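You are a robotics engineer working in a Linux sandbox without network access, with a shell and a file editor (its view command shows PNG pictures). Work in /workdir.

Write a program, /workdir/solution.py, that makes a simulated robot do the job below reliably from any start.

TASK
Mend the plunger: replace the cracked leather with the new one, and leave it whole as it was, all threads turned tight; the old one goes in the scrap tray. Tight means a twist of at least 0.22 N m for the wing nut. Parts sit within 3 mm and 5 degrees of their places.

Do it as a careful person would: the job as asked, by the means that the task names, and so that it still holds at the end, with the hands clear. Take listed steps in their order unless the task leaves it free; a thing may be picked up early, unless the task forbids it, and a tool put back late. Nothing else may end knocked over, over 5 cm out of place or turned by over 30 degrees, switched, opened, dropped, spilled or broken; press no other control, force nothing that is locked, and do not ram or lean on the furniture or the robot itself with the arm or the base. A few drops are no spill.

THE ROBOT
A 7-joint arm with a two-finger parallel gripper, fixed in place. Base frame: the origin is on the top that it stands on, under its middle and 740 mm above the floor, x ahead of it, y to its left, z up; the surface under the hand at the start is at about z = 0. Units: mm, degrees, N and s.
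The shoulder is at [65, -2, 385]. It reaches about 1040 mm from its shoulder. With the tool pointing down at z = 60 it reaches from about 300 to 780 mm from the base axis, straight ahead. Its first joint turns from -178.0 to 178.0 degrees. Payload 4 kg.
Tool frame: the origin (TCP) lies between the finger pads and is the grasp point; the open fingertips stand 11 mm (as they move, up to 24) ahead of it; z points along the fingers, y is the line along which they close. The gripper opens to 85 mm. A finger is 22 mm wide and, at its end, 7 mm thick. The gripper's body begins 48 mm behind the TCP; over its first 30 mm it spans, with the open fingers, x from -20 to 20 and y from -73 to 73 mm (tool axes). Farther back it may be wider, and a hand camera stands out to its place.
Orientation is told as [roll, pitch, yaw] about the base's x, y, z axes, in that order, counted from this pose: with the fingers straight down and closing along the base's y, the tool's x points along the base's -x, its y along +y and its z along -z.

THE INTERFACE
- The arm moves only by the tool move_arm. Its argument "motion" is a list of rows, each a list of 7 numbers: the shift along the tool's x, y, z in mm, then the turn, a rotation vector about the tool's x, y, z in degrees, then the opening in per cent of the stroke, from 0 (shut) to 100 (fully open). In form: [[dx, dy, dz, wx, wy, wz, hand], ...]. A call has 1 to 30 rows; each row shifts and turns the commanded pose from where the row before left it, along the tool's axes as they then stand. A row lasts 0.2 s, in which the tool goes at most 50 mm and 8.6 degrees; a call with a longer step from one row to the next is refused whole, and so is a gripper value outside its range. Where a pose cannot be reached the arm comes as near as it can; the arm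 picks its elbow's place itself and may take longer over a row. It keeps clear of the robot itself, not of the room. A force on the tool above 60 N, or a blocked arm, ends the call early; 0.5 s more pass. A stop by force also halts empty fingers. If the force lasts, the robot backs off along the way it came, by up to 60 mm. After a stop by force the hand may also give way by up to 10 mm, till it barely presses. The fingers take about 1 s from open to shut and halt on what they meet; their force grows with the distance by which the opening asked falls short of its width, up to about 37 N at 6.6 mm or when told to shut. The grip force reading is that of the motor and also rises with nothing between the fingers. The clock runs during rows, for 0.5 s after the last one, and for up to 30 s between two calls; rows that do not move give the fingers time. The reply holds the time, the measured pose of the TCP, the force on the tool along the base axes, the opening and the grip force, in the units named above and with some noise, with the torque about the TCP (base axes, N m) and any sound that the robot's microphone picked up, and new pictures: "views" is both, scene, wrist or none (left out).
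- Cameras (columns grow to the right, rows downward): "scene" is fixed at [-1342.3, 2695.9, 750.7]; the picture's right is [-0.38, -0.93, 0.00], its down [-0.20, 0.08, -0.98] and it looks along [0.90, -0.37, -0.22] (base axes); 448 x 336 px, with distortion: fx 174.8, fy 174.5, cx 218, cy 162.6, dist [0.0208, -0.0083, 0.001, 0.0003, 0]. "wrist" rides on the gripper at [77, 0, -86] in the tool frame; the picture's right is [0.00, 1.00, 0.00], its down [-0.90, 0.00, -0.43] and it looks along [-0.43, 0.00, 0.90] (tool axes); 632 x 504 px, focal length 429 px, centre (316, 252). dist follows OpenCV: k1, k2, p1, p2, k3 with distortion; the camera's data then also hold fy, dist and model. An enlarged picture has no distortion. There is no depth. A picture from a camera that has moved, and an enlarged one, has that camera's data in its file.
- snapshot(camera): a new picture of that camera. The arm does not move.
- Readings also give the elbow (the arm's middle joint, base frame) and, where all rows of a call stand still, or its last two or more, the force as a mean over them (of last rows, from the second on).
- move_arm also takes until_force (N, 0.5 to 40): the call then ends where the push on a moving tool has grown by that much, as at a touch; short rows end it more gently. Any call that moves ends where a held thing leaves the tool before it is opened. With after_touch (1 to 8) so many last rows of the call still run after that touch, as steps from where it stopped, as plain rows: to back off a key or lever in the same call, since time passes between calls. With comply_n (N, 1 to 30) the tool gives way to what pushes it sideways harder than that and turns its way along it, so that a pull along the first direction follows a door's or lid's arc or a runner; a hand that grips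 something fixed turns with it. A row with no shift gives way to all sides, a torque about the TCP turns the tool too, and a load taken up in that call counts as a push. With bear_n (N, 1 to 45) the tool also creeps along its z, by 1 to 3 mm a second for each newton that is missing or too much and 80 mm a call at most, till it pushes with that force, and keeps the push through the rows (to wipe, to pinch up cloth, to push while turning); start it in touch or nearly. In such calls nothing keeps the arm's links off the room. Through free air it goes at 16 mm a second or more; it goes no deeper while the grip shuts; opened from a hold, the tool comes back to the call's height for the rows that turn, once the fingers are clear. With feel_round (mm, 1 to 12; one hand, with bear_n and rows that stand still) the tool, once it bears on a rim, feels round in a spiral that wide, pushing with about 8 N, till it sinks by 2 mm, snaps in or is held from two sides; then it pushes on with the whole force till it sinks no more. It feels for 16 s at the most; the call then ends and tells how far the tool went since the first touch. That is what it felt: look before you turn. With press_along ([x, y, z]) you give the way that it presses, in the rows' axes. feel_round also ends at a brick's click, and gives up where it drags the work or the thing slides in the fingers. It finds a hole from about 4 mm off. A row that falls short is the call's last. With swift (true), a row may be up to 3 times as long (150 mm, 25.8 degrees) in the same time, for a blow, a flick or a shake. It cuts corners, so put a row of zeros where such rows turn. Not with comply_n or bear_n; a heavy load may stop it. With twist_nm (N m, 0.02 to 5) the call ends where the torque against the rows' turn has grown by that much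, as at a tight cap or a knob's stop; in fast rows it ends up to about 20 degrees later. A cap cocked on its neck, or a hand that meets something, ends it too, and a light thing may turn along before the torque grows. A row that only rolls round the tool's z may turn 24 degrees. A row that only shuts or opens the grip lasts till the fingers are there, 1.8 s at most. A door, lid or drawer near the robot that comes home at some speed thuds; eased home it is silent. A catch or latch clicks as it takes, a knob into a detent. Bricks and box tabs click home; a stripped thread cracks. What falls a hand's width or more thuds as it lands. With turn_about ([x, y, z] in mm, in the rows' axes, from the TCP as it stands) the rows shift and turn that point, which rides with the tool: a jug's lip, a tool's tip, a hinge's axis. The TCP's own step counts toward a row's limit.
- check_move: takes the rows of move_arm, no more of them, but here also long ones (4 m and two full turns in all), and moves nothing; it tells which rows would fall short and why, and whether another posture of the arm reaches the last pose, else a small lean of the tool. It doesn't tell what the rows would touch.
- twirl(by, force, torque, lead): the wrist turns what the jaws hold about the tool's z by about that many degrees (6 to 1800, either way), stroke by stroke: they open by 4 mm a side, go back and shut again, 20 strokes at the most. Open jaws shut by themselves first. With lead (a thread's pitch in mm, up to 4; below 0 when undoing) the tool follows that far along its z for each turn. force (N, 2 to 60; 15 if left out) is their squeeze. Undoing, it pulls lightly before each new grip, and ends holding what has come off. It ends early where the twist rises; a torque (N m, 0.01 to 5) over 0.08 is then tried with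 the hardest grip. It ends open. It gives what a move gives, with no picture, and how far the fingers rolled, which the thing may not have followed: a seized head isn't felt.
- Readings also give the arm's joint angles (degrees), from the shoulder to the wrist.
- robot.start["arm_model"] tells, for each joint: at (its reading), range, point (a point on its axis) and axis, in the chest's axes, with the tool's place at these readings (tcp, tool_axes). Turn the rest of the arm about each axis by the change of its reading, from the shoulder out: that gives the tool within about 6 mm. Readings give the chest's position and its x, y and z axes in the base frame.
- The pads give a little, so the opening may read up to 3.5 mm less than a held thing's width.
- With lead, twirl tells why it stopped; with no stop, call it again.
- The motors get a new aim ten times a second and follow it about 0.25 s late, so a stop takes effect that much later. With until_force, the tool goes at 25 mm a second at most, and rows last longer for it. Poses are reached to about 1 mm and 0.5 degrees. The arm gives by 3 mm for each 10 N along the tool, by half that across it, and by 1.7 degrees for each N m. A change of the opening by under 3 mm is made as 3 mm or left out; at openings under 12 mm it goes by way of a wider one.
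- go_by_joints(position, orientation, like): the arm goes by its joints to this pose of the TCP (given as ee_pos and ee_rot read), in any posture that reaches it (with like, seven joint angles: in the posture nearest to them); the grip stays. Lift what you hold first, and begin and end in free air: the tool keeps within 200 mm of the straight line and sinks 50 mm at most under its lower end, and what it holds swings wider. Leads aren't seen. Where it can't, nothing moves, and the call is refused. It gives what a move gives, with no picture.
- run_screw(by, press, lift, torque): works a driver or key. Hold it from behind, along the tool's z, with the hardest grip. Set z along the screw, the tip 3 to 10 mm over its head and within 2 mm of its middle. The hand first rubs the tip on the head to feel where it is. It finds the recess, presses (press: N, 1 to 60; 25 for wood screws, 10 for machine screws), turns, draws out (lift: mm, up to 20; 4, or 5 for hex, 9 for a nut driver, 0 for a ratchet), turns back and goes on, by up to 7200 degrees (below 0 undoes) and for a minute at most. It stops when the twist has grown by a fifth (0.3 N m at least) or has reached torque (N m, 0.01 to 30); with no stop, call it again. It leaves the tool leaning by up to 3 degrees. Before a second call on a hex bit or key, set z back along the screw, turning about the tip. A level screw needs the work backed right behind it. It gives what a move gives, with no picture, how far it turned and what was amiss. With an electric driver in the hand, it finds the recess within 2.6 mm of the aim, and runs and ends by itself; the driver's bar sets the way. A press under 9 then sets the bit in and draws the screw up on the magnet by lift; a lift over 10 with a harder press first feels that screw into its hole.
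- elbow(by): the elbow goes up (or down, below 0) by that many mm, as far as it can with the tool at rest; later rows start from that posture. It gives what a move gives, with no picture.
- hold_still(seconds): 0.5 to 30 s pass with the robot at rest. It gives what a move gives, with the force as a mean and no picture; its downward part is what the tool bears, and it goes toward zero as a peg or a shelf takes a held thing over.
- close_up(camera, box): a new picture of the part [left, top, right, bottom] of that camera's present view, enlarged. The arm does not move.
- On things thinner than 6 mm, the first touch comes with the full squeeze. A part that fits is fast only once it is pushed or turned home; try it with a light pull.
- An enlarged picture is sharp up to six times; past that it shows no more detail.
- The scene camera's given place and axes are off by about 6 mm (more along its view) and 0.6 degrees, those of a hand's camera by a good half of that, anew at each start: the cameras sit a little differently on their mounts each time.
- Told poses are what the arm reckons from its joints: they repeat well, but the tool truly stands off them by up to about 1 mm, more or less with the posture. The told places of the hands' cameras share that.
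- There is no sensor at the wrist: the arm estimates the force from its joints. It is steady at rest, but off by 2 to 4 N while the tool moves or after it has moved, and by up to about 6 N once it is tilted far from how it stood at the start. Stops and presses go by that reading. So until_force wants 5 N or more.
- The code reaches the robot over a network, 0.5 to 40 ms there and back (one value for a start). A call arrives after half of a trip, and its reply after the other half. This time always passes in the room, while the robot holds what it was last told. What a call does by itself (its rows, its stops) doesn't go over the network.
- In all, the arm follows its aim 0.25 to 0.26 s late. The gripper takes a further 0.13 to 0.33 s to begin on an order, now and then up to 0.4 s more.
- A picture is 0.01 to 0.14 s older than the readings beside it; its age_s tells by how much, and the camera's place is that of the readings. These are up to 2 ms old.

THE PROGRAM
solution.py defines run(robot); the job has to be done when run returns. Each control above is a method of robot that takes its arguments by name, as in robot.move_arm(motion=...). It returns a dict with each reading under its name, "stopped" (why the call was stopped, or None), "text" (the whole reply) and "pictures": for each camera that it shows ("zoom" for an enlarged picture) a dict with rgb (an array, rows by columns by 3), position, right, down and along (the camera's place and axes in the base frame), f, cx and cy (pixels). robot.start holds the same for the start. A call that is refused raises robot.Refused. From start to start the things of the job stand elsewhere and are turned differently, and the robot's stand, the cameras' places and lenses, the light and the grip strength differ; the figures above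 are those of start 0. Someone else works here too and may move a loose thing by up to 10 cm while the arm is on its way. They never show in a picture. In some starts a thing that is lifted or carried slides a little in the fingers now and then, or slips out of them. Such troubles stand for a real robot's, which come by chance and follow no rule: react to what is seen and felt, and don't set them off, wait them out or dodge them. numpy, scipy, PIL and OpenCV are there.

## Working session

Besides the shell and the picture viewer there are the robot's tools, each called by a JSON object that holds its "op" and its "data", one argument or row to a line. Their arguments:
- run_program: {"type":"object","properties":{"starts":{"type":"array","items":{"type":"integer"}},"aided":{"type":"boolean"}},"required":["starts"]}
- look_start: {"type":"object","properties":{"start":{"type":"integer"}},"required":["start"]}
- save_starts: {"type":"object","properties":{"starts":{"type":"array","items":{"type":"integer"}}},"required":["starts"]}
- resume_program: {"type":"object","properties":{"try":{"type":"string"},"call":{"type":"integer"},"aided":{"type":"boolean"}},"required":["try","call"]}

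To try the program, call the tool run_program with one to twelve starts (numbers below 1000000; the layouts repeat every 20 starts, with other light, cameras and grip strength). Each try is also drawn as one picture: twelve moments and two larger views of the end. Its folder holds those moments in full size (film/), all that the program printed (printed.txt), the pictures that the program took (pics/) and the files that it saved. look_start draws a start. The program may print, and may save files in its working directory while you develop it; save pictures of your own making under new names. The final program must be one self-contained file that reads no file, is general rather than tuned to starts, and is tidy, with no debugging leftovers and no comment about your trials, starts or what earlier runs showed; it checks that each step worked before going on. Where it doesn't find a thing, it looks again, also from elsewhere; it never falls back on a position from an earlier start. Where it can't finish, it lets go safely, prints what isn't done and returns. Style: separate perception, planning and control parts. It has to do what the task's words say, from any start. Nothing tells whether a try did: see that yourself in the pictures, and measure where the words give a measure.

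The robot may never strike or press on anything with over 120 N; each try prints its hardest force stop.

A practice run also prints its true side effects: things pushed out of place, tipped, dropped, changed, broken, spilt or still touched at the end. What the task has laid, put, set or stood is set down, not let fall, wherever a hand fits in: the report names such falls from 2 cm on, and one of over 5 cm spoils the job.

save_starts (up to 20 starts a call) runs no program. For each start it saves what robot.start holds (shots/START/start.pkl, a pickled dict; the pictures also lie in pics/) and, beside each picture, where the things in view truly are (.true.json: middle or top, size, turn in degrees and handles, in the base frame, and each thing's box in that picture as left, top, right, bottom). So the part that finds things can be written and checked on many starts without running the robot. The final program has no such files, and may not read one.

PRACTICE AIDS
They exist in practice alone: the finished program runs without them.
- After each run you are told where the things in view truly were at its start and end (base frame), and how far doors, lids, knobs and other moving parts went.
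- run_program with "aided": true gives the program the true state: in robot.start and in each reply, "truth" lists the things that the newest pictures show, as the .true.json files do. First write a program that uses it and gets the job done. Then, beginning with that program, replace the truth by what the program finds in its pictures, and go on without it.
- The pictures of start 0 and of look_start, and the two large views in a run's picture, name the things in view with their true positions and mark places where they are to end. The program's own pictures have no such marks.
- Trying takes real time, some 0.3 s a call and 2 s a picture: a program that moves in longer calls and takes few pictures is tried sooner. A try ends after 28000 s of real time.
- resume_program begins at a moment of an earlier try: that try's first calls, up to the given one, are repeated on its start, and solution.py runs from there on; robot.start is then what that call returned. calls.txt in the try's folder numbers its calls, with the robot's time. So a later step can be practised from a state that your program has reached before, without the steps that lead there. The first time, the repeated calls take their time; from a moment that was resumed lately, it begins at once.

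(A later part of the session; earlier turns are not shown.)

```bash
cd /workdir && sed -n 420,900p solution.py
```

```text
HEAD = Shape(
    [('brass', circle(8, STUD_TIP, 16)), ('bright', circle(2, STUD_TIP, 8))],
    [rim(10.5, STUD_TIP, 1), rim(5.35, STUD_TIP, 1), rim(22.5, 143, 1)], grain=2)


def find_leaflet(views):
    """Pose of the standing leaflet whose outline covers the most paper and the least bench."""
    gains = [(view.mask('paper') * 1. - 2 * view.mask('bench'))[::4, ::4] for view in views]
    paper = np.vstack([view.unproject(np.argwhere(view.mask('paper'))[::20, ::-1], 120)
                       for view in views])
    if len(paper) < 200:
        return None

    def loss(place):
        pose, total = level_poses(place[None, :2], place[2] / 3)[0], 0.
        for view, gain in zip(views, gains):
            outline = np.zeros(gain.shape, np.uint8)
            for piece in (LEAFLET_FOOT, LEAFLET_FACE):
                corners = (4 * view.project(placed(pose, piece))).clip(-3e4, 3e4).astype(np.int32)
                cv2.fillConvexPoly(outline, cv2.convexHull(corners), 1, shift=4)
            total -= gain[outline > 0].sum()
        return total

    fits = []
    for yaw in range(0, 360, 30):
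        start = np.r_[np.median(paper[:, :2], 0), 3 * yaw]
        options = dict(initial_simplex=start + 50 * np.eye(4, 3), xatol=2, fatol=20)
        fits.append(minimize(loss, start, method='Nelder-Mead', options=options))
    x, y, yaw = min(fits, key=lambda fit: fit.fun).x
    return pose_of((x, y, 0), (0, 0, yaw / 3))


class Part:
    """A loose part, in a frame under its middle with z along its bore.

    seat: the height of its underside on the stud. grip: the TCP's place in its frame for
    work on the stud, as (toward the wrist, up), and leans: the tool's leans that suit it.
    squeeze: the opening to ask for when holding it; a soft part goes oval under that.
    rights_itself: the tilt from which it falls back onto its underside. reversible: either
    end may be up."""

    def __init__(self, name, colours, inside, rims, wall, seat, grip, leans=(0,), squeeze=0.,
                 rights_itself=25, reversible=False, bends=(), period=0):
        self.name, self.colours, self.seat = name, colours, seat
        self.grip, self.leans, self.squeeze, self.soft = grip, leans, squeeze, squeeze > 0
        self.rights_itself, self.reversible = rights_itself, reversible
        self.radius, self.waist = wall[0], (wall[1] + wall[2]) / 2
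        self.shape = Shape([(colours, inside)], rims, [wall], bends, period, grain=3)
        self.body = np.vstack([self.shape.rims[::3, 0], circle(self.radius, self.waist, 16)])
        self.span = np.hypot(self.body[:, 0], self.body[:, 1]).max()
        self.opening = 2 * self.span + 12
        self.middle = self.body[:, 2].max() / 2 * UP

    def lowest(self, pose):
        return placed(pose, self.body)[..., 2].min(-1)

    def centre(self, pose):
        return placed(pose, self.middle[None])[0]

    def width(self, hold):
        """Its extent along the line on which the fingers close."""
        return np.ptp(placed(hold, self.body)[:, 1])


def tube(radius, bore, height):
    return [rim(radius, height, 1, 1), rim(bore, height, 1), rim(radius, 0, -1, 1)]


def wing_edges():
    outline = np.array([(10.5, 0, 3.7), (22.2, 0, 9.7), (23.6, 0, 22), (16.1, 0, 24), (10, 0, 15)])
    for end, side in itertools.product((1, -1), (1, -1)):
        for a, b in zip(outline[:-1] * (end, 1, 1), outline[1:] * (end, 1, 1)):
            tangent = (b - a) / np.linalg.norm(b - a)
            normals = (0, side, 0), np.cross((0, end, 0), tangent)
            yield np.array([(point + (0, 2.5 * side, 0), tangent, *normals)
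                            for point in np.linspace(a, b, 7)[1:-1]])


def cup_leather(name, colours, reversible):
    inside = np.vstack([circle(14, 4, 8), circle(27, 18, 16), circle(26, 4, 12)])
    rims = [rim(29.2, 19.1, 1, 1), rim(26.05, 19.1, 1), rim(5.6, 4.1, 1, count=32),
            rim(25, 0, -1, count=36), rim(5.6, 0, -1, count=32)]
    return Part(name, colours, inside, rims, (29.1, 4, 19), seat=75, grip=(3, 24.5),
                leans=(38, 46, 54), squeeze=49, rights_itself=74, reversible=reversible,
                bends=[rim(28.8, 4.4, -1, 1, count=36)])


NUT = Part('wing nut', 'brass', np.vstack([circle(8.5, 13, 8), circle(8.5, 1.5, 8), WINGS]),
           [*tube(10.5, 5.35, 14), rim(5.35, 0, -1), *wing_edges()], (10.5, 0, 14),
           seat=143, grip=(0, 26), period=180)
CAGE = Part('valve cage', 'green red', np.vstack([circle(20.5, 34, 16), circle(20.5, 2, 16)]),
            tube(22.6, 5.5, 36), (22.6, 0, 36), seat=107, grip=(0, 31))
RING = Part('brass ring', 'brass', np.vstack([circle(20.5, 26, 16), circle(20.5, 2, 16)]),
            [*tube(22.6, 5.55, 28), rim(5.55, 0, -1)], (22.6, 0, 28),
            seat=79, grip=(0, 38.5), reversible=True)
OLD_LEATHER = cup_leather('cracked leather', 'black', reversible=True)
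NEW_LEATHER = cup_leather('new leather', 'tan', reversible=False)
LEATHER_ON_BENCH = Shape([*NEW_LEATHER.shape.probes, ('bench steel', circle(38, 10, 16))])


def overturned(part, pose):
    """The pose with the part's two ends changed round."""
    return pose @ pose_of(2 * part.middle, (180, 0, 0))


def cage_as_seen(views, pose):
    """The cage's pose, overturned if need be: its top is closed and green, while the red
    valve shows at its open bottom and low in its windows."""
    evidence = 0.
    for view, (end, z) in itertools.product(views, ((1, 36), (-1, 0))):
        face, inner = (placed(pose, circle(12, z - end * depth)) for depth in (0, 11))
        facing = excess(end * pose[:3, 2] @ unit(view.eye - face.mean(0)), .25)
        green, red, valve = (view.lookup(view.mask(colour), points).mean() for colour, points
                             in (('green', face), ('red', face), ('red', inner)))
        evidence += end * (facing * (green - 2 * red) - .3 * valve)
    return overturned(CAGE, pose) if evidence < -.02 else pose


def calibrate(views, plunger):
    """The camera's offset on its mount and the plunger's pose, from views round the plunger."""
    screws, heads = [], []
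    for view in views:
        head, score = align([view], HEAD, plunger, 16)
        head, fit = fit_edges([view], HEAD, head, (3, 3, 4, 0, 0, 0), reach=1.5)
        if score < .7 or fit < .4:
            continue
        tip = placed(head, STUD_TIP * UP[None])
        heads.append((view, placed(inverse(view.camera), tip)[0]))
        for screw in SCREWS:
            place, score = align([view], SCREW, plunger @ pose_of(screw), 14)
            place, fit = fit_edges([view], SCREW, place, (2, 2, 0, 0, 0, 0), reach=1.5)
            if score > .8 and fit > .4:
                screws.append((view, screw, view.project(place[:3, 3])))
    if len(heads) < 3 or len(screws) < 4:
        return None

    def model(x):
        return twist_pose(x[:6]), shifted(plunger @ pose_of(rpy=(0, 0, x[8])), (*x[6:8], 0))

    def errors(x):
        mount, stand = model(x)
        terms = [.4 * x[:6] / (3, 3, 3, .3, .3, .3)]
        for view, screw, pixel in screws:
            expected = view.project(placed(stand, screw[None])[0], view.told @ mount)
            terms.append(.5 * (expected - pixel))
        for view, seen in heads:
            tip = placed(inverse(view.told @ mount) @ stand, STUD_TIP * UP[None])[0]
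            terms.append(view.focal * (tip[:2] / tip[2] - seen[:2] / seen[2]))
            terms.append([100 * (tip[2] / seen[2] - 1)])
        return np.concatenate(terms)

    fit = least_squares(errors, np.zeros(9), loss='soft_l1', f_scale=.5)
    return model(fit.x) if np.median(abs(fit.fun)) < .8 else None


def settle_part(view, part, pose, reach):
    """Pose of a part that has moved along the bench by up to reach, and how well it fits."""
    turn = 12 if part.shape.period or tilt_of(pose) > 10 else 0
    pose, score = align([view], part.shape, pose, reach, turn)
    if score < .7:
        return pose, 0.
    starts = (shifted(pose, shift) for shift in lattice((-2, 0, 2), (-2, 0, 2), (0,)))
    pose, fit = best_of(fit_edges([view], part.shape, start, (3, 3, 0, 0, 0, turn / 2), reach=1.5)
                        for start in starts)
    return cage_as_seen([view], pose) if part is CAGE else pose, fit


def spots_of(view, part):
    """Where the view shows patches of the part's colour and of about its size."""
    mask = cv2.morphologyEx(view.mask(part.colours).astype(np.uint8), cv2.MORPH_CLOSE,
                            np.ones((5, 5)))
    _, _, stats, pixels = cv2.connectedComponentsWithStats(mask)
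    spots = view.unproject(pixels[1:], 15)
    depths = (spots - view.eye) @ view.camera[:3, 2]
    sizes = stats[1:, cv2.CC_STAT_AREA] * (depths / view.focal) ** 2 / (np.pi * part.radius ** 2)
    return spots[(sizes > .25) & (sizes < 3.5)]


def likely_centres(views, part, spot):
    """The middle of the space near the spot that has the part's colour in all views, and a
    point over it, since a part's shadow can pass for the part."""
    steps = np.arange(-56, 57, 3.5)
    voxels = spot + lattice(steps, steps, steps + 8)
    votes = sum(view.lookup(view.mask(part.colours), voxels) * 1.
                - view.lookup(view.free & ~view.mask(part.colours), voxels) * 3 for view in views)
    if np.max(votes) < 2:
        return []
    voxels = voxels[votes >= 2]
    for _ in range(4):
        distances = np.linalg.norm(voxels - spot, axis=1)
        spot = voxels[distances < distances.min() + 1.3 * part.span].mean(0)
    return [spot, spot + 11 * UP]


def best_attitude(views, part, centre):
    """Pose of the part with its middle near the centre, and how well its edges fit."""
    spins = range(0, part.shape.period, 20) or (0,)
    angles = [(spin, tilt, around) for tilt in range(0, 181, 15) for spin in spins
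              for around in np.linspace(0, 360, int(24 * np.sin(np.radians(tilt))) + 1, False)]
    turns = np.tile(np.eye(4), (len(angles), 1, 1))
    turns[:, :3, :3] = Rotation.from_euler('zyz', angles, degrees=True).as_matrix()
    shifts = lattice((0, -3, 3), (0, -3, 3), (0, -3, 3, -6, 6))
    trials = np.array([shifted(turns @ pose_of(-part.middle), centre + shift) for shift in shifts])
    scores = np.array([likeness(views, part.shape, poses) for poses in trials])
    scores -= .002 * np.linalg.norm(shifts, axis=1)[:, None] + (part.lowest(trials) < -4)
    starts = [trials[scores[:, k].argmax(), k] for k in np.argsort(-scores.max(0))[:30]]

    def fitted(start):
        return fit_edges(views, part.shape, start, (3, 3, 3, 8, 8, 8), reach=2.5)

    pose, fit = best_of(map(fitted, starts))
    for _ in range(2):
        pose, fit = best_of(fitted(shifted(pose, shift)) for shift in shifts if abs(shift[2]) < 4)
    pose, fit = best_of([(pose, fit), fitted(overturned(part, pose))])
    return cage_as_seen(views, pose) if part is CAGE else pose, fit


def fallen_part(views, part, centres):
    """Pose of a part that lies in any attitude near one of the centres, and how well it fits."""
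    pose, fit = best_of(best_attitude(views, part, centre) for centre in centres)
    if pose is None:
        return None, 0.
    pose, fit = best_of([(pose, fit), best_attitude(views, part, part.centre(pose))])
    return pose, fit * (likeness(views, part.shape, pose[None])[0] > .7)


def part_on_stud(view, part, plunger, heights):
    """Pose of a part that sits on the stud at about one of these heights, and its fit."""
    yaws = np.arange(0, part.shape.period or 1, 3)
    turned = level_poses(np.zeros((len(yaws), 2)), yaws)
    findings = []
    for z in heights:
        scores = likeness([view], part.shape, raised(plunger, z) @ turned)
        best = np.radians(2 * yaws[scores > scores.max() - .04])
        yaw = np.degrees(np.angle(np.exp(1j * best).sum())) / 2
        start = raised(plunger, z) @ pose_of(rpy=(0, 0, yaw))
        findings.append(fit_edges([view], part.shape, start, (.3, .3, 3, 0, 0, 5), reach=1.5))
    pose, fit = best_of(findings)
    return pose, fit * (likeness([view], part.shape, pose[None])[0] > .6)


def part_in_hand(view, part, hold, gap):
    """The held part's pose in the tool's frame, starting from the last known, and its fit."""
    across = hold[1, :3]
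    oval = np.eye(4)
    if part.soft:
        oval[:3, :3] += (min((gap + 1.7) / 58.4, 1) - 1) * np.outer(across, across)

    def fitted(start):
        pose, fit = fit_edges([view], part.shape, view.tool @ start @ oval,
                              (2, .7, 2, 1, 3, 0), view.tool[:3, :3], reach=1.5)
        return inverse(view.tool) @ pose @ inverse(oval), fit

    found = fitted(hold)
    if found[1] > .7:
        return found
    steps = np.arange(-12, 13, 2.)
    slides = lattice(steps, (0,), steps, (0,), range(-30, 31, 6), (0,))
    pads = pose_of((0, 0, 10))
    starts = np.array([pads @ twist_pose(slide) @ inverse(pads) @ hold for slide in slides])
    scores = likeness([view], part.shape, view.tool @ starts @ oval)
    scores -= .002 * np.linalg.norm(slides / (1, 1, 1, 3, 3, 3), axis=1)
    return best_of([found] + [fitted(start) for start in starts[np.argsort(-scores)[:80]]])


# ======================================================================== planning

SWINGS = range(-150, 151, 15)
LEANS = np.arange(-46, 64, 2)
LEANING_TOOLS = np.array([tool_pose((0, 0, 0), 0, lean) for lean in LEANS])


class Kinematics:
    """The arm in its plain posture: elbow up, wrist not flipped."""

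    def __init__(self, start):
        chest = pose_of(start['chest position'])
        chest[:3, :3] = np.transpose(start['chest axes'])
        model = start['arm_model']
        points = placed(chest, np.array([*model['point'], model['tcp']]))
        self.shoulder = np.r_[points[0, :2], points[1, 2]]
        links = np.diff([self.shoulder, *points[[3, 5, 7]]], axis=0)
        self.upper_arm, self.forearm, self.hand = np.linalg.norm(links, axis=1)

    def posture(self, tools):
        """For a stack of tool poses: the joint angles, the elbows and the wrists."""
        fingers = tools[:, :3, 2]
        wrist = tools[:, :3, 3] - self.hand * fingers
        span = wrist - self.shoulder
        length, out = np.linalg.norm(span, axis=1), unit(span * (1, 1, 0))
        upper, lower = self.upper_arm, self.forearm
        cosine = (length ** 2 - upper ** 2 - lower ** 2) / (2 * upper * lower)
        bend = np.arccos(np.clip(cosine, -1, 1))
        lift = (np.arccos(span[:, 2] / length)
                - np.arctan2(lower * np.sin(bend), upper + lower * np.cos(bend)))
        elbow = self.shoulder + upper * (np.sin(lift)[:, None] * out + np.cos(lift)[:, None] * UP)
        forearm = unit(wrist - elbow)
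        hinge = unit(np.cross(forearm, fingers))
        joints = np.c_[bearing(out.T), np.degrees(np.c_[lift, 0 * lift, bend]),
                       angle_about(-forearm, np.cross(UP, out), hinge),
                       angle_about(hinge, forearm, fingers),
                       angle_about(-fingers, hinge, -tools[:, :3, 1])]
        return joints, elbow, wrist

    def strain(self, tools):
        """What each pose costs: near a joint's limit, the robot's body or a flip of the wrist."""
        joints, _, wrist = self.posture(tools)
        _, _, _, bend, roll, pitch, spin = abs(joints.T)
        inward = excess(240, np.hypot(*(wrist - self.shoulder).T[:2]))
        strain = (excess(25, bend) + 3 * excess(bend, 132) + excess(roll, 95) + excess(spin, 145)
                  + 2 * excess(28, pitch) + 3 * excess(pitch, 105) + inward)
        return np.where(bend > 3, strain, np.inf)


def swing_of(pose):
    """The tool's yaw, counted from the one that puts the camera on the far side."""
    return wrapped(tool_angles(pose)[2] - bearing(pose[:3, 3]) - 180)


def yaw_at(position, swing):
    return bearing(position) + 180 + swing


def glide(start, goal):
    """Poses from start to goal that go round the robot's base and never wind up the wrist."""
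    def polar(pose):
        x, y, z = pose[:3, 3]
        return np.r_[np.hypot(x, y), bearing((x, y)), z, tool_angles(pose)[:2], swing_of(pose)]

    first, last = polar(start), polar(goal)
    count = int(max(np.linalg.norm(goal[:3, 3] - start[:3, 3]) / 30,
                    np.linalg.norm((last - first)[3:] + (0, 0, last[1] - first[1])) / 7)) + 1
    return [tool_pose(radius * heading(around) + z * UP, around + 180 + swing, lean, roll)
            for radius, around, z, roll, lean, swing in np.linspace(first, last, count + 1)[1:]]


def hand_spheres(gap):
    """Centres and radii of balls that cover the hand."""
    tip, side = finger_reach(gap), gap / 2
    groups = [(lattice((-7, 7), (-side - 4, side + 4), (tip - 3, tip - 14, tip - 24)), 4),
              (lattice((0,), (-side - 12, side + 12), (tip - 38,)), 13),
              (lattice((0,), (-side - 14, side + 14), (-42,)), 18),
              (lattice((0,), (-50, 0, 50), (-68,)), 23),
              (circle(42, -90, 8), 10),
              (lattice((0,), (0,), range(-115, -290, -40)), 50),
              (lattice((45, 85), (-15, 15), (-105,)), 27)]
    return (np.vstack([centres for centres, _ in groups]),
            np.concatenate([np.full(len(centres), radius) for centres, radius in groups]))


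def closing_sweep(gap):
    """Points that the fingertips pass as they close from this opening."""
    x, y = lattice((-7, 7), np.linspace(-gap / 2, gap / 2, 15)).T
    return np.c_[x, y, finger_reach(2 * abs(y)) - 3]


def finger_bottom(tools, gap):
    """The height of the fingertips' lowest corner."""
    corners = lattice((-11, 11), (-gap / 2, gap / 2), (finger_reach(gap),))
    return placed(tools, corners)[..., 2].min(-1)


def viewing_pose(target, distance, yaw, lean, dip):
    """The tool pose whose camera has the target dip degrees under the line of the fingers."""
    ray = np.array([-np.sin(np.radians(dip)), 0, np.cos(np.radians(dip))])
    tool = tool_pose((0, 0, 0), yaw, lean)
    return shifted(tool, target - placed(tool, (CAMERA_IN_TOOL + distance * ray)[None])[0])


def upright_pose(hold, position, yaw):
    """The tool pose that has the held part upright at the position."""
    tool = tool_pose((0, 0, 0), yaw)
    turn = unit(np.cross((tool @ hold)[:3, 2], UP)) * tilt_of(tool @ hold)
    tool = twist_pose(np.r_[0, 0, 0, turn]) @ tool
    return shifted(tool, position - (tool @ hold)[:3, 3])


def resting_pose(part, hold, position, yaw, lean):
    """The tool pose that has the held part, or else the fingertips, down on the position."""
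    tool = tool_pose((0, 0, 0), yaw, lean)
    bottom = min(part.lowest(tool @ hold), finger_bottom(tool, part.width(hold)))
    return shifted(tool, position - np.r_[part.centre(tool @ hold)[:2], bottom])


def lean_cost(lean):
    return .7 * excess(lean, 45) + .7 * excess(-30, lean) + .05 * abs(lean)


def rest_costs(part, hold):
    """For each of the leans, what it costs to let go of the held part like that.

    The part should end upright, or failing that on its side."""
    poses = LEANING_TOOLS @ hold
    tilts = tilt_of(poses)
    if part.reversible:
        tilts = np.minimum(tilts, 180 - tilts)
    falls = excess(part.lowest(poses), finger_bottom(LEANING_TOOLS, part.width(hold)))
    costs = np.where(tilts <= part.rights_itself, 4 * np.sqrt(tilts), 80 + 1.5 * abs(tilts - 90))
    return costs + lean_cost(LEANS) + 2 * falls


def rests(part, hold, spots):
    """Options to set the held part down on one of the spots."""
    costs = rest_costs(part, hold)
    best, options = costs.argmin(), []
    leans = [k for k in range(best % 5, len(LEANS), 5) if costs[k] < costs[best] + 45]
    for (spot, cost), swing, k in itertools.product(spots, SWINGS[::2], leans):
        down = resting_pose(part, hold, spot, yaw_at(spot, swing), LEANS[k])
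        lengthwise = abs((down @ hold)[:3, 2] @ heading(bearing(spot)))
        options.append(([raised(down, 65), raised(down, 3)],
                        cost + 4 * costs[k] + abs(swing) / 8 + 30 * lengthwise))
    return options


def working_grasps(part, pose, lift):
    """The grasps of an upright or cocked part that suit the work on the stud."""
    if part is NUT:
        yaws = [bearing(pose[:3, 0]) + half for half in (0, 180)]
    else:
        yaws = [yaw_at(pose[:3, 3], swing) for swing in SWINGS]
    (back, up), foot = part.grip, part.centre(pose) - part.middle
    options = []
    for yaw, lean in itertools.product(yaws, part.leans):
        grasp = tool_pose(foot + back * heading(yaw) + up * UP, yaw, lean)
        askew = abs(grasp[:3, 1] @ pose[:3, 2])
        options.append(([raised(grasp, lift), raised(grasp, lift / 2), grasp],
                        abs(swing_of(grasp)) / 8 + lean - part.leans[0] + 300 * askew))
    return options


def suits_stud(part, hold, gap):
    """Whether the part is held nearly enough as for the work on the stud."""
    tool = upright_pose(hold, np.zeros(3), 0)
    roll, lean, _ = tool_angles(tool)
    return (abs(roll) < 6 and part.leans[0] - 9 < lean < part.leans[-1] + 9
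            and -3 < tool[2, 3] - part.grip[1] < 7 and np.hypot(*tool[:2, 3]) < 10
            and -9 * part.soft - 3 < gap - 2 * part.radius < 3)


def pinches(part, pose):
    """The level lines along which the fingers can close on a part: a point and the tool's yaw."""
    along, across, axis = pose[:3, :3].T
    if part is NUT:
        lines = [(along, 19), (across, 7), (axis, 7)]
    elif abs(axis[2]) > .95:
        lines = [(heading(angle), part.waist) for angle in range(0, 180, 15)]
    else:
        lines = [(unit(np.cross(axis, UP)), part.waist)] + [(axis, part.waist)] * (not part.soft)
    return [(pose[:3, 3] + z * axis, bearing(line) + side)
            for line, z in lines if abs(line[2]) < .45 for side in (90, -90)]


def rescue_grasps(part, pose, floor):
    """Grasps of a part in any attitude, rated by how well it can then be set down."""
    options = []
    for (point, yaw), lean, sink in itertools.product(pinches(part, pose), LEANS[::6], (14, 8)):
        grasp = tool_pose((0, 0, 0), yaw, lean)
        width = part.width(inverse(grasp) @ pose)
        tip = grasp[:3, :3] @ (-11 * np.clip(lean / 45, -1, 1), 0, finger_reach(width))
        bottom = max(point[2] - sink, floor + .8)
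        grasp = shifted(grasp, np.r_[(point - tip)[:2], bottom - finger_bottom(grasp, width)])
        cost = rest_costs(part, inverse(grasp) @ pose).min() + lean_cost(lean) + 14 - sink
        cost += abs(swing_of(grasp)) / 8
        for ahead, aside in ((0, 0), (0, 3), (0, -3), (6, 0), (-6, 0)):
            end = shifted(grasp, ahead * heading(yaw) + aside * grasp[:3, 1])
            options += [([shifted(end, way), shifted(end, way / 2), end],
                         cost + np.hypot(*way[:2]) / 10 + 4 * np.hypot(ahead, aside))
                        for way in (60 * UP, 30 * UP - 40 * grasp[:3, 2])]
    return options


class Planner:
    """Knows what stands on the bench, and picks poses and routes that keep clear of it.

    An option is a list of tool poses that follow one another, together with its cost."""

    CELLS = lattice(np.arange(-300, 1110, 10), np.arange(-800, 1010, 10), (0,))

    def __init__(self, kinematics):
        self.kinematics = kinematics
        self.obstacles, self.hulls, self.shunned = {}, {}, []
```

```bash
cd /workdir && sed -n 900,1370p solution.py
```

```text
        self.obstacles, self.hulls, self.shunned = {}, {}, []
        self.bare = self.occupied = None

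    def note(self, name, points, hull=None):
        """Record an obstacle's points, and the corners of what it covers in a picture."""
        self.obstacles[name] = cKDTree(points)
        if hull is not None:
            self.hulls[name] = hull

    def forget(self, name):
        self.obstacles.pop(name, None)
        self.hulls.pop(name, None)

    def note_leaflet(self, pose):
        """Its sloping face, and the prop behind the middle of it."""
        points = lattice(np.linspace(-215, 215, 44), np.linspace(-100, 100, 21), range(0, 275, 10))
        x, y, z = points.T
        depth = 1.76 * (y + 102) - z
        solid = (depth >= 0) & (z <= 6 * (104 - y)) & ((depth < 36) | (abs(x) < 136))
        self.note('leaflet', placed(pose, points[solid]), placed(pose, LEAFLET_FACE))

    def note_plunger(self, pose, top=STUD_TIP + 10):
        """The stand and the stud, with parts on it up to the height top."""
        plate = lattice(*(np.linspace(-half, half, 25) for half in PLATE_HALF), (PLATE_TOP,))
        self.note('stand', placed(pose, np.vstack(
            [plate] + [rectangle(32, 26, z, 8) for z in (20, 30, 40, 50)])))
        stack = placed(pose, np.vstack([circle(26, z, 16) for z in np.arange(top, 60, -10)]
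                                       + [circle(5, z, 4) for z in np.arange(STUD_TIP, 60, -8)]))
        self.note('stack', stack, stack)

    def note_tray(self, pose):
        self.note('tray', placed(pose, np.vstack(
            [rectangle(*np.subtract(TRAY_HALF, wall), z, 4)
             for wall in (0, 3) for z in (8, 14, 20, TRAY_HEIGHT)])))

    def map_bench(self, views):
        """Whatever was not seen as bare bench, and is nothing known, counts as a low obstacle."""
        bare = np.any([view.shows_bare(self.CELLS) for view in views], 0)
        self.bare, self.occupied = cKDTree(self.CELLS[bare]), cKDTree(self.CELLS[~bare])
        known = cKDTree(np.vstack([tree.data for tree in self.obstacles.values()]) * (1, 1, 0))
        unknown = ~bare & (known.query(self.CELLS, distance_upper_bound=50)[0] > 48)
        self.note('clutter', self.CELLS[unknown] + 20 * UP)

    def clear_round(self, spot, radius, views):
        """Strike off the unknown ground under a found part, and where the views show it bare."""
        points = self.obstacles['clutter'].data
        cells = points * (1, 1, 0)
        bare = np.any([view.shows_bare(cells) for view in views], 0)
        under = np.linalg.norm(cells - spot * (1, 1, 0), axis=1) < radius + 4
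        self.note('clutter', points[~bare & ~under])

    def on_bench(self, point):
        """Whether the point is over the part of the bench that was surveyed and is in reach."""
        return 160 < np.hypot(*point[:2]) < 1000 and self.bare.query(point * (1, 1, 0))[0] < 70

    def clearance(self, points, ignore=()):
        """Each point's distance from the nearest obstacle, up to 100."""
        distances = [tree.query(points, distance_upper_bound=100)[0]
                     for name, tree in self.obstacles.items() if name not in ignore]
        return np.min(distances, 0).clip(0, 100)

    def room(self, tools, gap, load=None, ignore=()):
        """For each tool pose, how far the forearm, the hand and its load are from the obstacles."""
        centres, radii = hand_spheres(gap)
        if load is not None:
            centres, radii = np.vstack([centres, load]), np.r_[radii, np.zeros(len(load))]
        _, elbow, wrist = self.kinematics.posture(tools)
        forearm = wrist[:, None] + np.arange(0, .8, .2)[:, None] * (elbow - wrist)[:, None]
        return np.minimum((self.clearance(placed(tools, centres), ignore) - radii).min(1),
                          self.clearance(forearm, ignore).min(1) - 55)

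    def ranked(self, options, gap, load=None, ignore=()):
        """The pose lists of the options that are clear and in reach, the best first."""
        paths = np.array([poses for poses, _ in options])
        tools = paths.reshape(-1, 4, 4)
        room = self.room(tools, gap, load, ignore).reshape(len(paths), -1).min(1)
        between = self.clearance(placed(paths[:, -1], closing_sweep(gap)), (*ignore, 'stand'))
        room[between.min(1) < 4] = 0
        costs = np.array([cost for _, cost in options]) + 2 * excess(20, room) + 6 * excess(6, room)
        costs += self.kinematics.strain(tools).reshape(len(paths), -1).max(1)
        for failed in self.shunned:
            away = inverse(failed) @ paths[:, -1]
            turned = np.trace(away[:, :3, :3], axis1=1, axis2=2) < 1 + 2 * np.cos(np.radians(20))
            costs += 30 * (~turned & (np.linalg.norm(away[:, :3, 3], axis=1) < 15))
        return [list(paths[k]) for k in np.argsort(costs) if room[k] > 1 and np.isfinite(costs[k])]

    def routes(self, start, goal, gap, load=None):
        """Clear routes from start to goal, the best first."""
        top = max(start[2, 3], goal[2, 3])
        plans = [[start, goal]]
        for z in [top] + [z for z in (120, 170, 220, 270, 330, 400) if z > top + 15]:
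            first, last = (raised(pose, z - pose[2, 3]) for pose in (start, goal))
            upright = [tool_pose(pose[:3, 3], tool_angles(pose)[2]) for pose in (first, last)]
            plans += [[start, first, last, goal], [start, first, *upright, last, goal]]
        least = min(8, self.room(np.array([start, goal]), gap, load).min() - 1.5)
        rated = []
        for plan in plans:
            route = [pose for a, b in zip(plan, plan[1:]) if abs(a - b).max() > .02
                     for pose in glide(a, b)] or [goal]
            room = self.room(np.array(route), gap, load)
            strain = self.kinematics.strain(np.array(route)).clip(0, 200)
            if room.min() >= least:
                rated.append((np.sum(1 + excess(25, room) ** 2 / 30 + strain / 8), route))
        return [route for _, route in sorted(rated, key=lambda rating: rating[0])]

    def viewpoints(self, start, target, distance, dip, leans, earlier=()):
        """Options to see the target along a clear line, unlike that of the earlier views."""
        options = []
        for swing, lean in itertools.product(SWINGS[::2], leans):
            tool = viewing_pose(target, distance, yaw_at(target, swing), lean, dip)
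            ray = unit(placed(tool, CAMERA_IN_TOOL[None])[0] - target)
            sightline = target + np.arange(60, 220, 15)[:, None] * ray
            hidden = excess(18, self.clearance(sightline).min())
            alike = [excess(ray @ unit(view.eye - target), .85) for view in earlier]
            turn = np.linalg.norm(twist_of(inverse(start) @ tool)[3:])
            options.append(([tool], turn / 10 + abs(swing) / 15 + 6 * hidden + 500 * sum(alike)))
        return options

    def parking_spots(self, near):
        """A few bare spots with room for the hand, well inside the bench, the handiest first."""
        reach = np.hypot(self.CELLS[:, 0], self.CELLS[:, 1])
        spots = self.CELLS[(reach > 400) & (reach < 720)]
        room = self.occupied.query(spots)[0]
        for name, tree in self.obstacles.items():
            distance = cKDTree(tree.data * (1, 1, 0)).query(spots)[0]
            room = np.minimum(room, distance - (40 if name == 'leaflet' else 0))
        costs = (np.linalg.norm(spots[:, :2] - near[:2], axis=1) + 4 * excess(85, room)
                 + excess(180, self.obstacles['clutter'].query(spots)[0]) / 2
                 + excess(500, np.hypot(spots[:, 0], spots[:, 1])) / 2)
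        chosen = []
        for k in np.argsort(costs):
            if room[k] > 50 and all(np.linalg.norm(spots[k] - spot) > 45 for spot, _ in chosen):
                chosen.append((spots[k], costs[k] / 5))
                if len(chosen) == 12:
                    break
        return chosen


# ========================================================================= control

STROKE = 85.


class Arm:
    """Moves the tool through poses. Every move starts from the measured pose."""

    def __init__(self, robot):
        self.robot, self.reading = robot, robot.start
        self.opening = self.gap

    @property
    def pose(self):
        roll, lean, yaw = self.reading['ee_rot']
        return tool_pose(self.reading['ee_pos'], yaw, lean, roll)

    @property
    def joints(self):
        return np.array(self.reading['joint angles'])

    @property
    def gap(self):
        return self.reading['finger_gap']

    @property
    def empty(self):
        """Whether the fingers have come to the opening asked, with nothing to stop them."""
        return self.gap < self.opening + 1.5

    @property
    def twist(self):
        """The torque on the tool about the vertical."""
        return self.reading['moment'][2]

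    def off(self, pose):
        """The tool's distance and angle from the pose."""
        move = twist_of(inverse(self.pose) @ pose)
        return np.linalg.norm(move[:3]), np.linalg.norm(move[3:])

    def rows(self, poses, step, turn):
        """Rows of at most this shift and turn that lead through the poses."""
        rows, here = [], self.pose
        for pose in poses:
            move = twist_of(inverse(here) @ pose)
            count = int(max(np.linalg.norm(move[:3]) / step, np.linalg.norm(move[3:]) / turn)) + 1
            for share in np.arange(1, count + 1) / count:
                rows.append(twist_of(inverse(twist_pose(move * (share - 1 / count)))
                                     @ twist_pose(move * share)))
            here = pose
        return rows

    def motion(self, rows):
        hand = float(np.clip(100 * self.opening / STROKE, 0, 100))
        return [[*map(float, row), hand] for row in rows]

    def run(self, rows, **options):
        """Run the rows; returns whether something stopped them."""
        for first in range(0, len(rows), 30):
            try:
                self.reading = self.robot.move_arm(motion=self.motion(rows[first:first + 30]),
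                                                   **options)
            except self.robot.Refused as refusal:
                raise Trouble(f'a move was refused: {refusal}') from refusal
            reason = self.reading['stopped']
            if reason and 'held thing' in reason:
                raise Trouble('it slipped out of the fingers')
            if reason:
                return True
        return False

    def follow(self, poses, step=35.):
        if not self.run(self.rows(poses, step, 8)):
            return
        reason = self.reading['stopped']
        if "robot's body" in reason:
            self.make_room()
            raise Cramped("the arm came too near the robot's body")
        raise Trouble(f'the arm met something ({reason})')

    def make_room(self):
        """Where the hand is high enough, take it a little outward and round toward the front."""
        if self.pose[2, 3] > 200:
            self.approach(shifted(self.pose, 30 * heading(bearing(self.pose[:3, 3]) / 3)))

    def can_follow(self, poses):
        rows = self.rows(poses[::-(len(poses) // 30 + 1)][::-1], 500, 90)
        try:
            return 'fall short' not in self.robot.check_move(motion=self.motion(rows))['text']
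        except self.robot.Refused:
            return False

    def go_toward(self, goal):
        """Glide toward the goal, as far as the arm can go."""
        route = glide(self.pose, goal)
        while route and not self.can_follow(route):
            route.pop()
        with contextlib.suppress(Cramped):
            self.follow(route)

    def rise(self, height):
        for _ in range(4):
            self.go_toward(raised(self.pose, excess(height, self.pose[2, 3])))
            if self.pose[2, 3] > height - 5:
                return

    def settle(self, pose, within):
        for _ in range(3):
            if max(self.off(pose)) < within:
                return
            self.follow([pose], step=15)

    def approach(self, pose):
        """Go gently toward the pose; returns whether a touch ended the move."""
        return self.run(self.rows([pose], 5, 8), until_force=7)

    def wait(self, rows=2):
        self.run([np.zeros(6)] * rows)

    def grip(self, opening):
        self.opening = opening
        self.wait()

    def roll(self, angle, rise=0., rate=20., **options):
        """Turn the upright tool about its own axis, anticlockwise from above."""
        count = int(abs(angle) / rate) + 1
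        return self.run([np.array([0, 0, -rise, 0, 0, -angle]) / count] * count, **options)

    def feel_round(self, width):
        """Press down lightly and circle till the load sinks."""
        down = (-UP @ self.pose[:3, :3]).tolist()
        self.run([np.zeros(6)] * 5, bear_n=6, press_along=down, feel_round=width)

    def jump(self, pose, joints):
        """Go by the joints, in free air, to the pose in the posture nearest to these."""
        try:
            self.reading = self.robot.go_by_joints(
                position=pose[:3, 3].tolist(), orientation=tool_angles(pose).tolist(),
                like=joints.tolist())
        except self.robot.Refused:
            return False
        return max(self.off(pose)) < 5

    def raise_elbow(self):
        """Bring the elbow back up where it has swung far to one side."""
        if abs(self.joints[2]) > 35:
            with contextlib.suppress(self.robot.Refused):
                self.reading = self.robot.elbow(by=250)

    def picture(self):
        return self.robot.snapshot(camera='wrist')['pictures']['wrist']


# ========================================================================= the job

OLD_STACK = (OLD_LEATHER, RING, CAGE, NUT)
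NEW_STACK = (NEW_LEATHER, RING, CAGE, NUT)
PITCH = 1.5
NUT_LOOSE = 152.        # the height of the nut's underside where its thread begins
TIGHT = .9              # well over the twist asked for, as the reading can be 0.35 off
SEATED = 2.2            # how far over its seat a part may be measured
GOOD_FIT, FAIR_FIT = .45, .33   # shares of a part's edges that are met in the picture
HIGH = 470.             # the hand clears everything on the bench at this height


class Job:
    """Looks at how things stand, does the next thing that is needed, and checks it."""

    def __init__(self, robot):
        self.arm = Arm(robot)
        self.kinematics = Kinematics(robot.start)
        self.planner = Planner(self.kinematics)
        self.bench = self.mount = self.plunger = self.tray = None
        self.poses = {}                 # where each part was last known to be
        self.unsure = set()             # parts that have to be looked for
        self.dropped = set()            # parts that fell and have not been taken up since
        self.part = self.hold = None    # the part being dealt with, and its pose in the hand
        self.goal = self.hover = None   # where the hand is bound, and where it came down from
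        self.swing = 0.                 # the middle of the wrist's stroke over the stud
        self.jammed = self.tight = False

    # ------------------------------------------------------------ what is known

    @property
    def axis(self):
        return self.plunger[:3, 3]

    @property
    def load(self):
        return None if self.hold is None else placed(self.hold, self.part.body)

    def off_axis(self, pose):
        return np.hypot(*(pose[:2, 3] - self.axis[:2]))

    def on_stud(self, pose):
        return self.off_axis(pose) < 14 and NEW_LEATHER.seat - 8 < pose[2, 3] < STUD_TIP + 5

    def is_down(self, part):
        """Whether the part sits square on the stud, at least as low as it will slide."""
        pose = self.poses[part]
        limit = NUT_LOOSE + 3 if part is NUT else part.seat + SEATED
        return self.on_stud(pose) and tilt_of(pose) < 5 and pose[2, 3] < limit

    def stack(self):
        """The parts on the stud, from the bottom up."""
        return sorted((part for part, pose in self.poses.items() if self.on_stud(pose)),
                      key=lambda part: self.poses[part][2, 3])

    def floor_at(self, point):
        for pose, half, z in ((self.tray, TRAY_HALF, TRAY_FLOOR),
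                              (self.plunger, PLATE_HALF, PLATE_TOP)):
            if np.all(abs(placed(inverse(pose), point[None])[0, :2]) < half):
                return z
        return 0.

    def in_place(self, part):
        if part is OLD_LEATHER:
            points = abs(placed(inverse(self.tray) @ self.poses[part], part.body))
            return np.all(points[:, :2] < np.add(TRAY_HALF, 3)) and points[:, 2].min() < 10
        return self.is_down(part) and not (part is NUT and self.jammed)

    def settled(self, part, pose):
        """A loose part's pose, put right where it is nearly upright or nearly on the floor."""
        if part is RING and tilt_of(pose) > 90:
            pose = overturned(part, pose)
        if tilt_of(pose) < 7:
            pose = pose_of(part.centre(pose) - part.middle, (0, 0, bearing(pose[:3, 0])))
        height = part.lowest(pose) - self.floor_at(part.centre(pose))
        return raised(pose, -height) if abs(height) < 5 else pose

    def remember(self, part, pose):
        self.unsure.discard(part)
        self.planner.forget(part.name)
        if not self.on_stud(pose):
            pose = self.settled(part, pose)
            self.planner.note(part.name, placed(pose, part.body), placed(pose, 1.1 * part.body))
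        self.poses[part] = pose

    # ------------------------------------------------------------ getting about

    def travel(self, poses):
        """Go to the first of the poses if the way there, and on through the rest, is open."""
        for route in self.planner.routes(self.arm.pose, poses[0], self.arm.gap, self.load)[:3]:
            if self.arm.can_follow(route + poses[1:]):
                self.hover = None
                with contextlib.suppress(Cramped):
                    self.arm.follow(route)
                    self.arm.raise_elbow()
                    self.arm.settle(poses[0], within=1.5)
                return max(self.arm.off(poses[0])) < 3
        return False

    def reach(self, options, what, gap=None, ignore=()):
        """Go to the first pose of the best option that works; returns that option's poses."""
        self.arm.raise_elbow()
        for _ in range(2):
            for poses in self.planner.ranked(options, gap or self.arm.gap, self.load, ignore)[:8]:
                self.goal = poses[-1]
                if self.travel(poses):
                    self.hover = poses[0]
                    return poses
                self.planner.shunned.append(self.goal)
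            self.unflip()
        raise NoWay(f'there is no clear way to {what}')

    def back_off(self):
        """Return the way the hand came down, without turning."""
        shift = 30 * UP if self.hover is None else (self.hover - self.arm.pose)[:3, 3]
        if np.hypot(*shift[:2]) < 10:
            shift = max(shift[2], 0) * UP
        self.arm.follow([shifted(self.arm.pose, shift)], step=10)

    def unflip(self):
        """Bring a flipped shoulder or wrist back to the plain posture, high over the bench."""
        _, _, shoulder, _, roll, pitch, _ = self.arm.joints
        if abs(shoulder) < 110 and abs(roll) < 130 and pitch > 0:
            return
        around, self.hover = bearing(self.arm.pose[:3, 3]), None
        self.arm.rise(HIGH)
        upright = tool_pose((0, 0, 0), around + 180 + swing_of(self.arm.pose))
        for outward in (35, 50):
            pose = shifted(twist_pose(np.r_[0, 0, 0, outward * heading(around - 90)]) @ upright,
                           600 * heading(around) + HIGH * UP)
            self.arm.go_toward(pose)
            if self.arm.jump(pose, self.kinematics.posture(pose[None])[0][0]):
                return

    def look(self, without=()):
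        """A view from where the hand is, with the things named left out of it."""
        view = View(self.arm.picture(), self.arm.pose, self.arm.gap, self.bench, self.mount)
        for name in self.planner.hulls.keys() & set(without):
            view.leave_out(self.planner.hulls[name])
        return view

    def look_at(self, target, distance, leans=(-10, 5, 22, 38, 55), earlier=(), without=()):
        dip = 25 if self.hold is None else 9
        self.reach(self.planner.viewpoints(self.arm.pose, target, distance, dip, leans, earlier),
                   'a viewpoint')
        return self.look(without)

    def views_round(self, spot, distance, without):
        """Views of the spot, and then of the bench farther and farther round it."""
        spot = spot * (1, 1, 0)
        targets = [(spot, distance), (spot, 520)]
        targets += [(spot + away * heading(angle), 520)
                    for away, step in ((220, 60), (480, 40)) for angle in range(0, 360, step)]
        for target, distance in targets:
            if self.planner.on_bench(target):
                with contextlib.suppress(NoWay):
                    yield self.look_at(target, distance, without=without)

    # ------------------------------------------------------------ finding things

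    def sweep(self, arounds, lean):
        """Pictures from high up, along an arc round the robot."""
        shots = []
        for around in arounds:
            goal = viewing_pose(590 * heading(around) + 640 * UP, 0, around + 180, lean, 0)
            if shots or not self.arm.jump(goal, self.kinematics.posture(goal[None])[0][0]):
                self.arm.go_toward(goal)
            shots.append((self.arm.picture(), self.arm.pose, self.arm.gap))
        return shots

    def survey(self):
        """Find the plunger, the tray, the new leather and what is in the way."""
        self.arm.opening = STROKE
        self.arm.rise(HIGH)
        shots = []
        for arounds, lean in (((45, 70, 20, -5, -30), 26), ((-30, 0, 30, 60, 90), 45),
                              ((120, 95, 60, 30, 0, -30, -60, -90), 12)):
            shots += self.sweep(arounds, lean)
            self.bench = bench_colour([picture for picture, _, _ in shots])
            views = [View(*shot, self.bench) for shot in shots]
```

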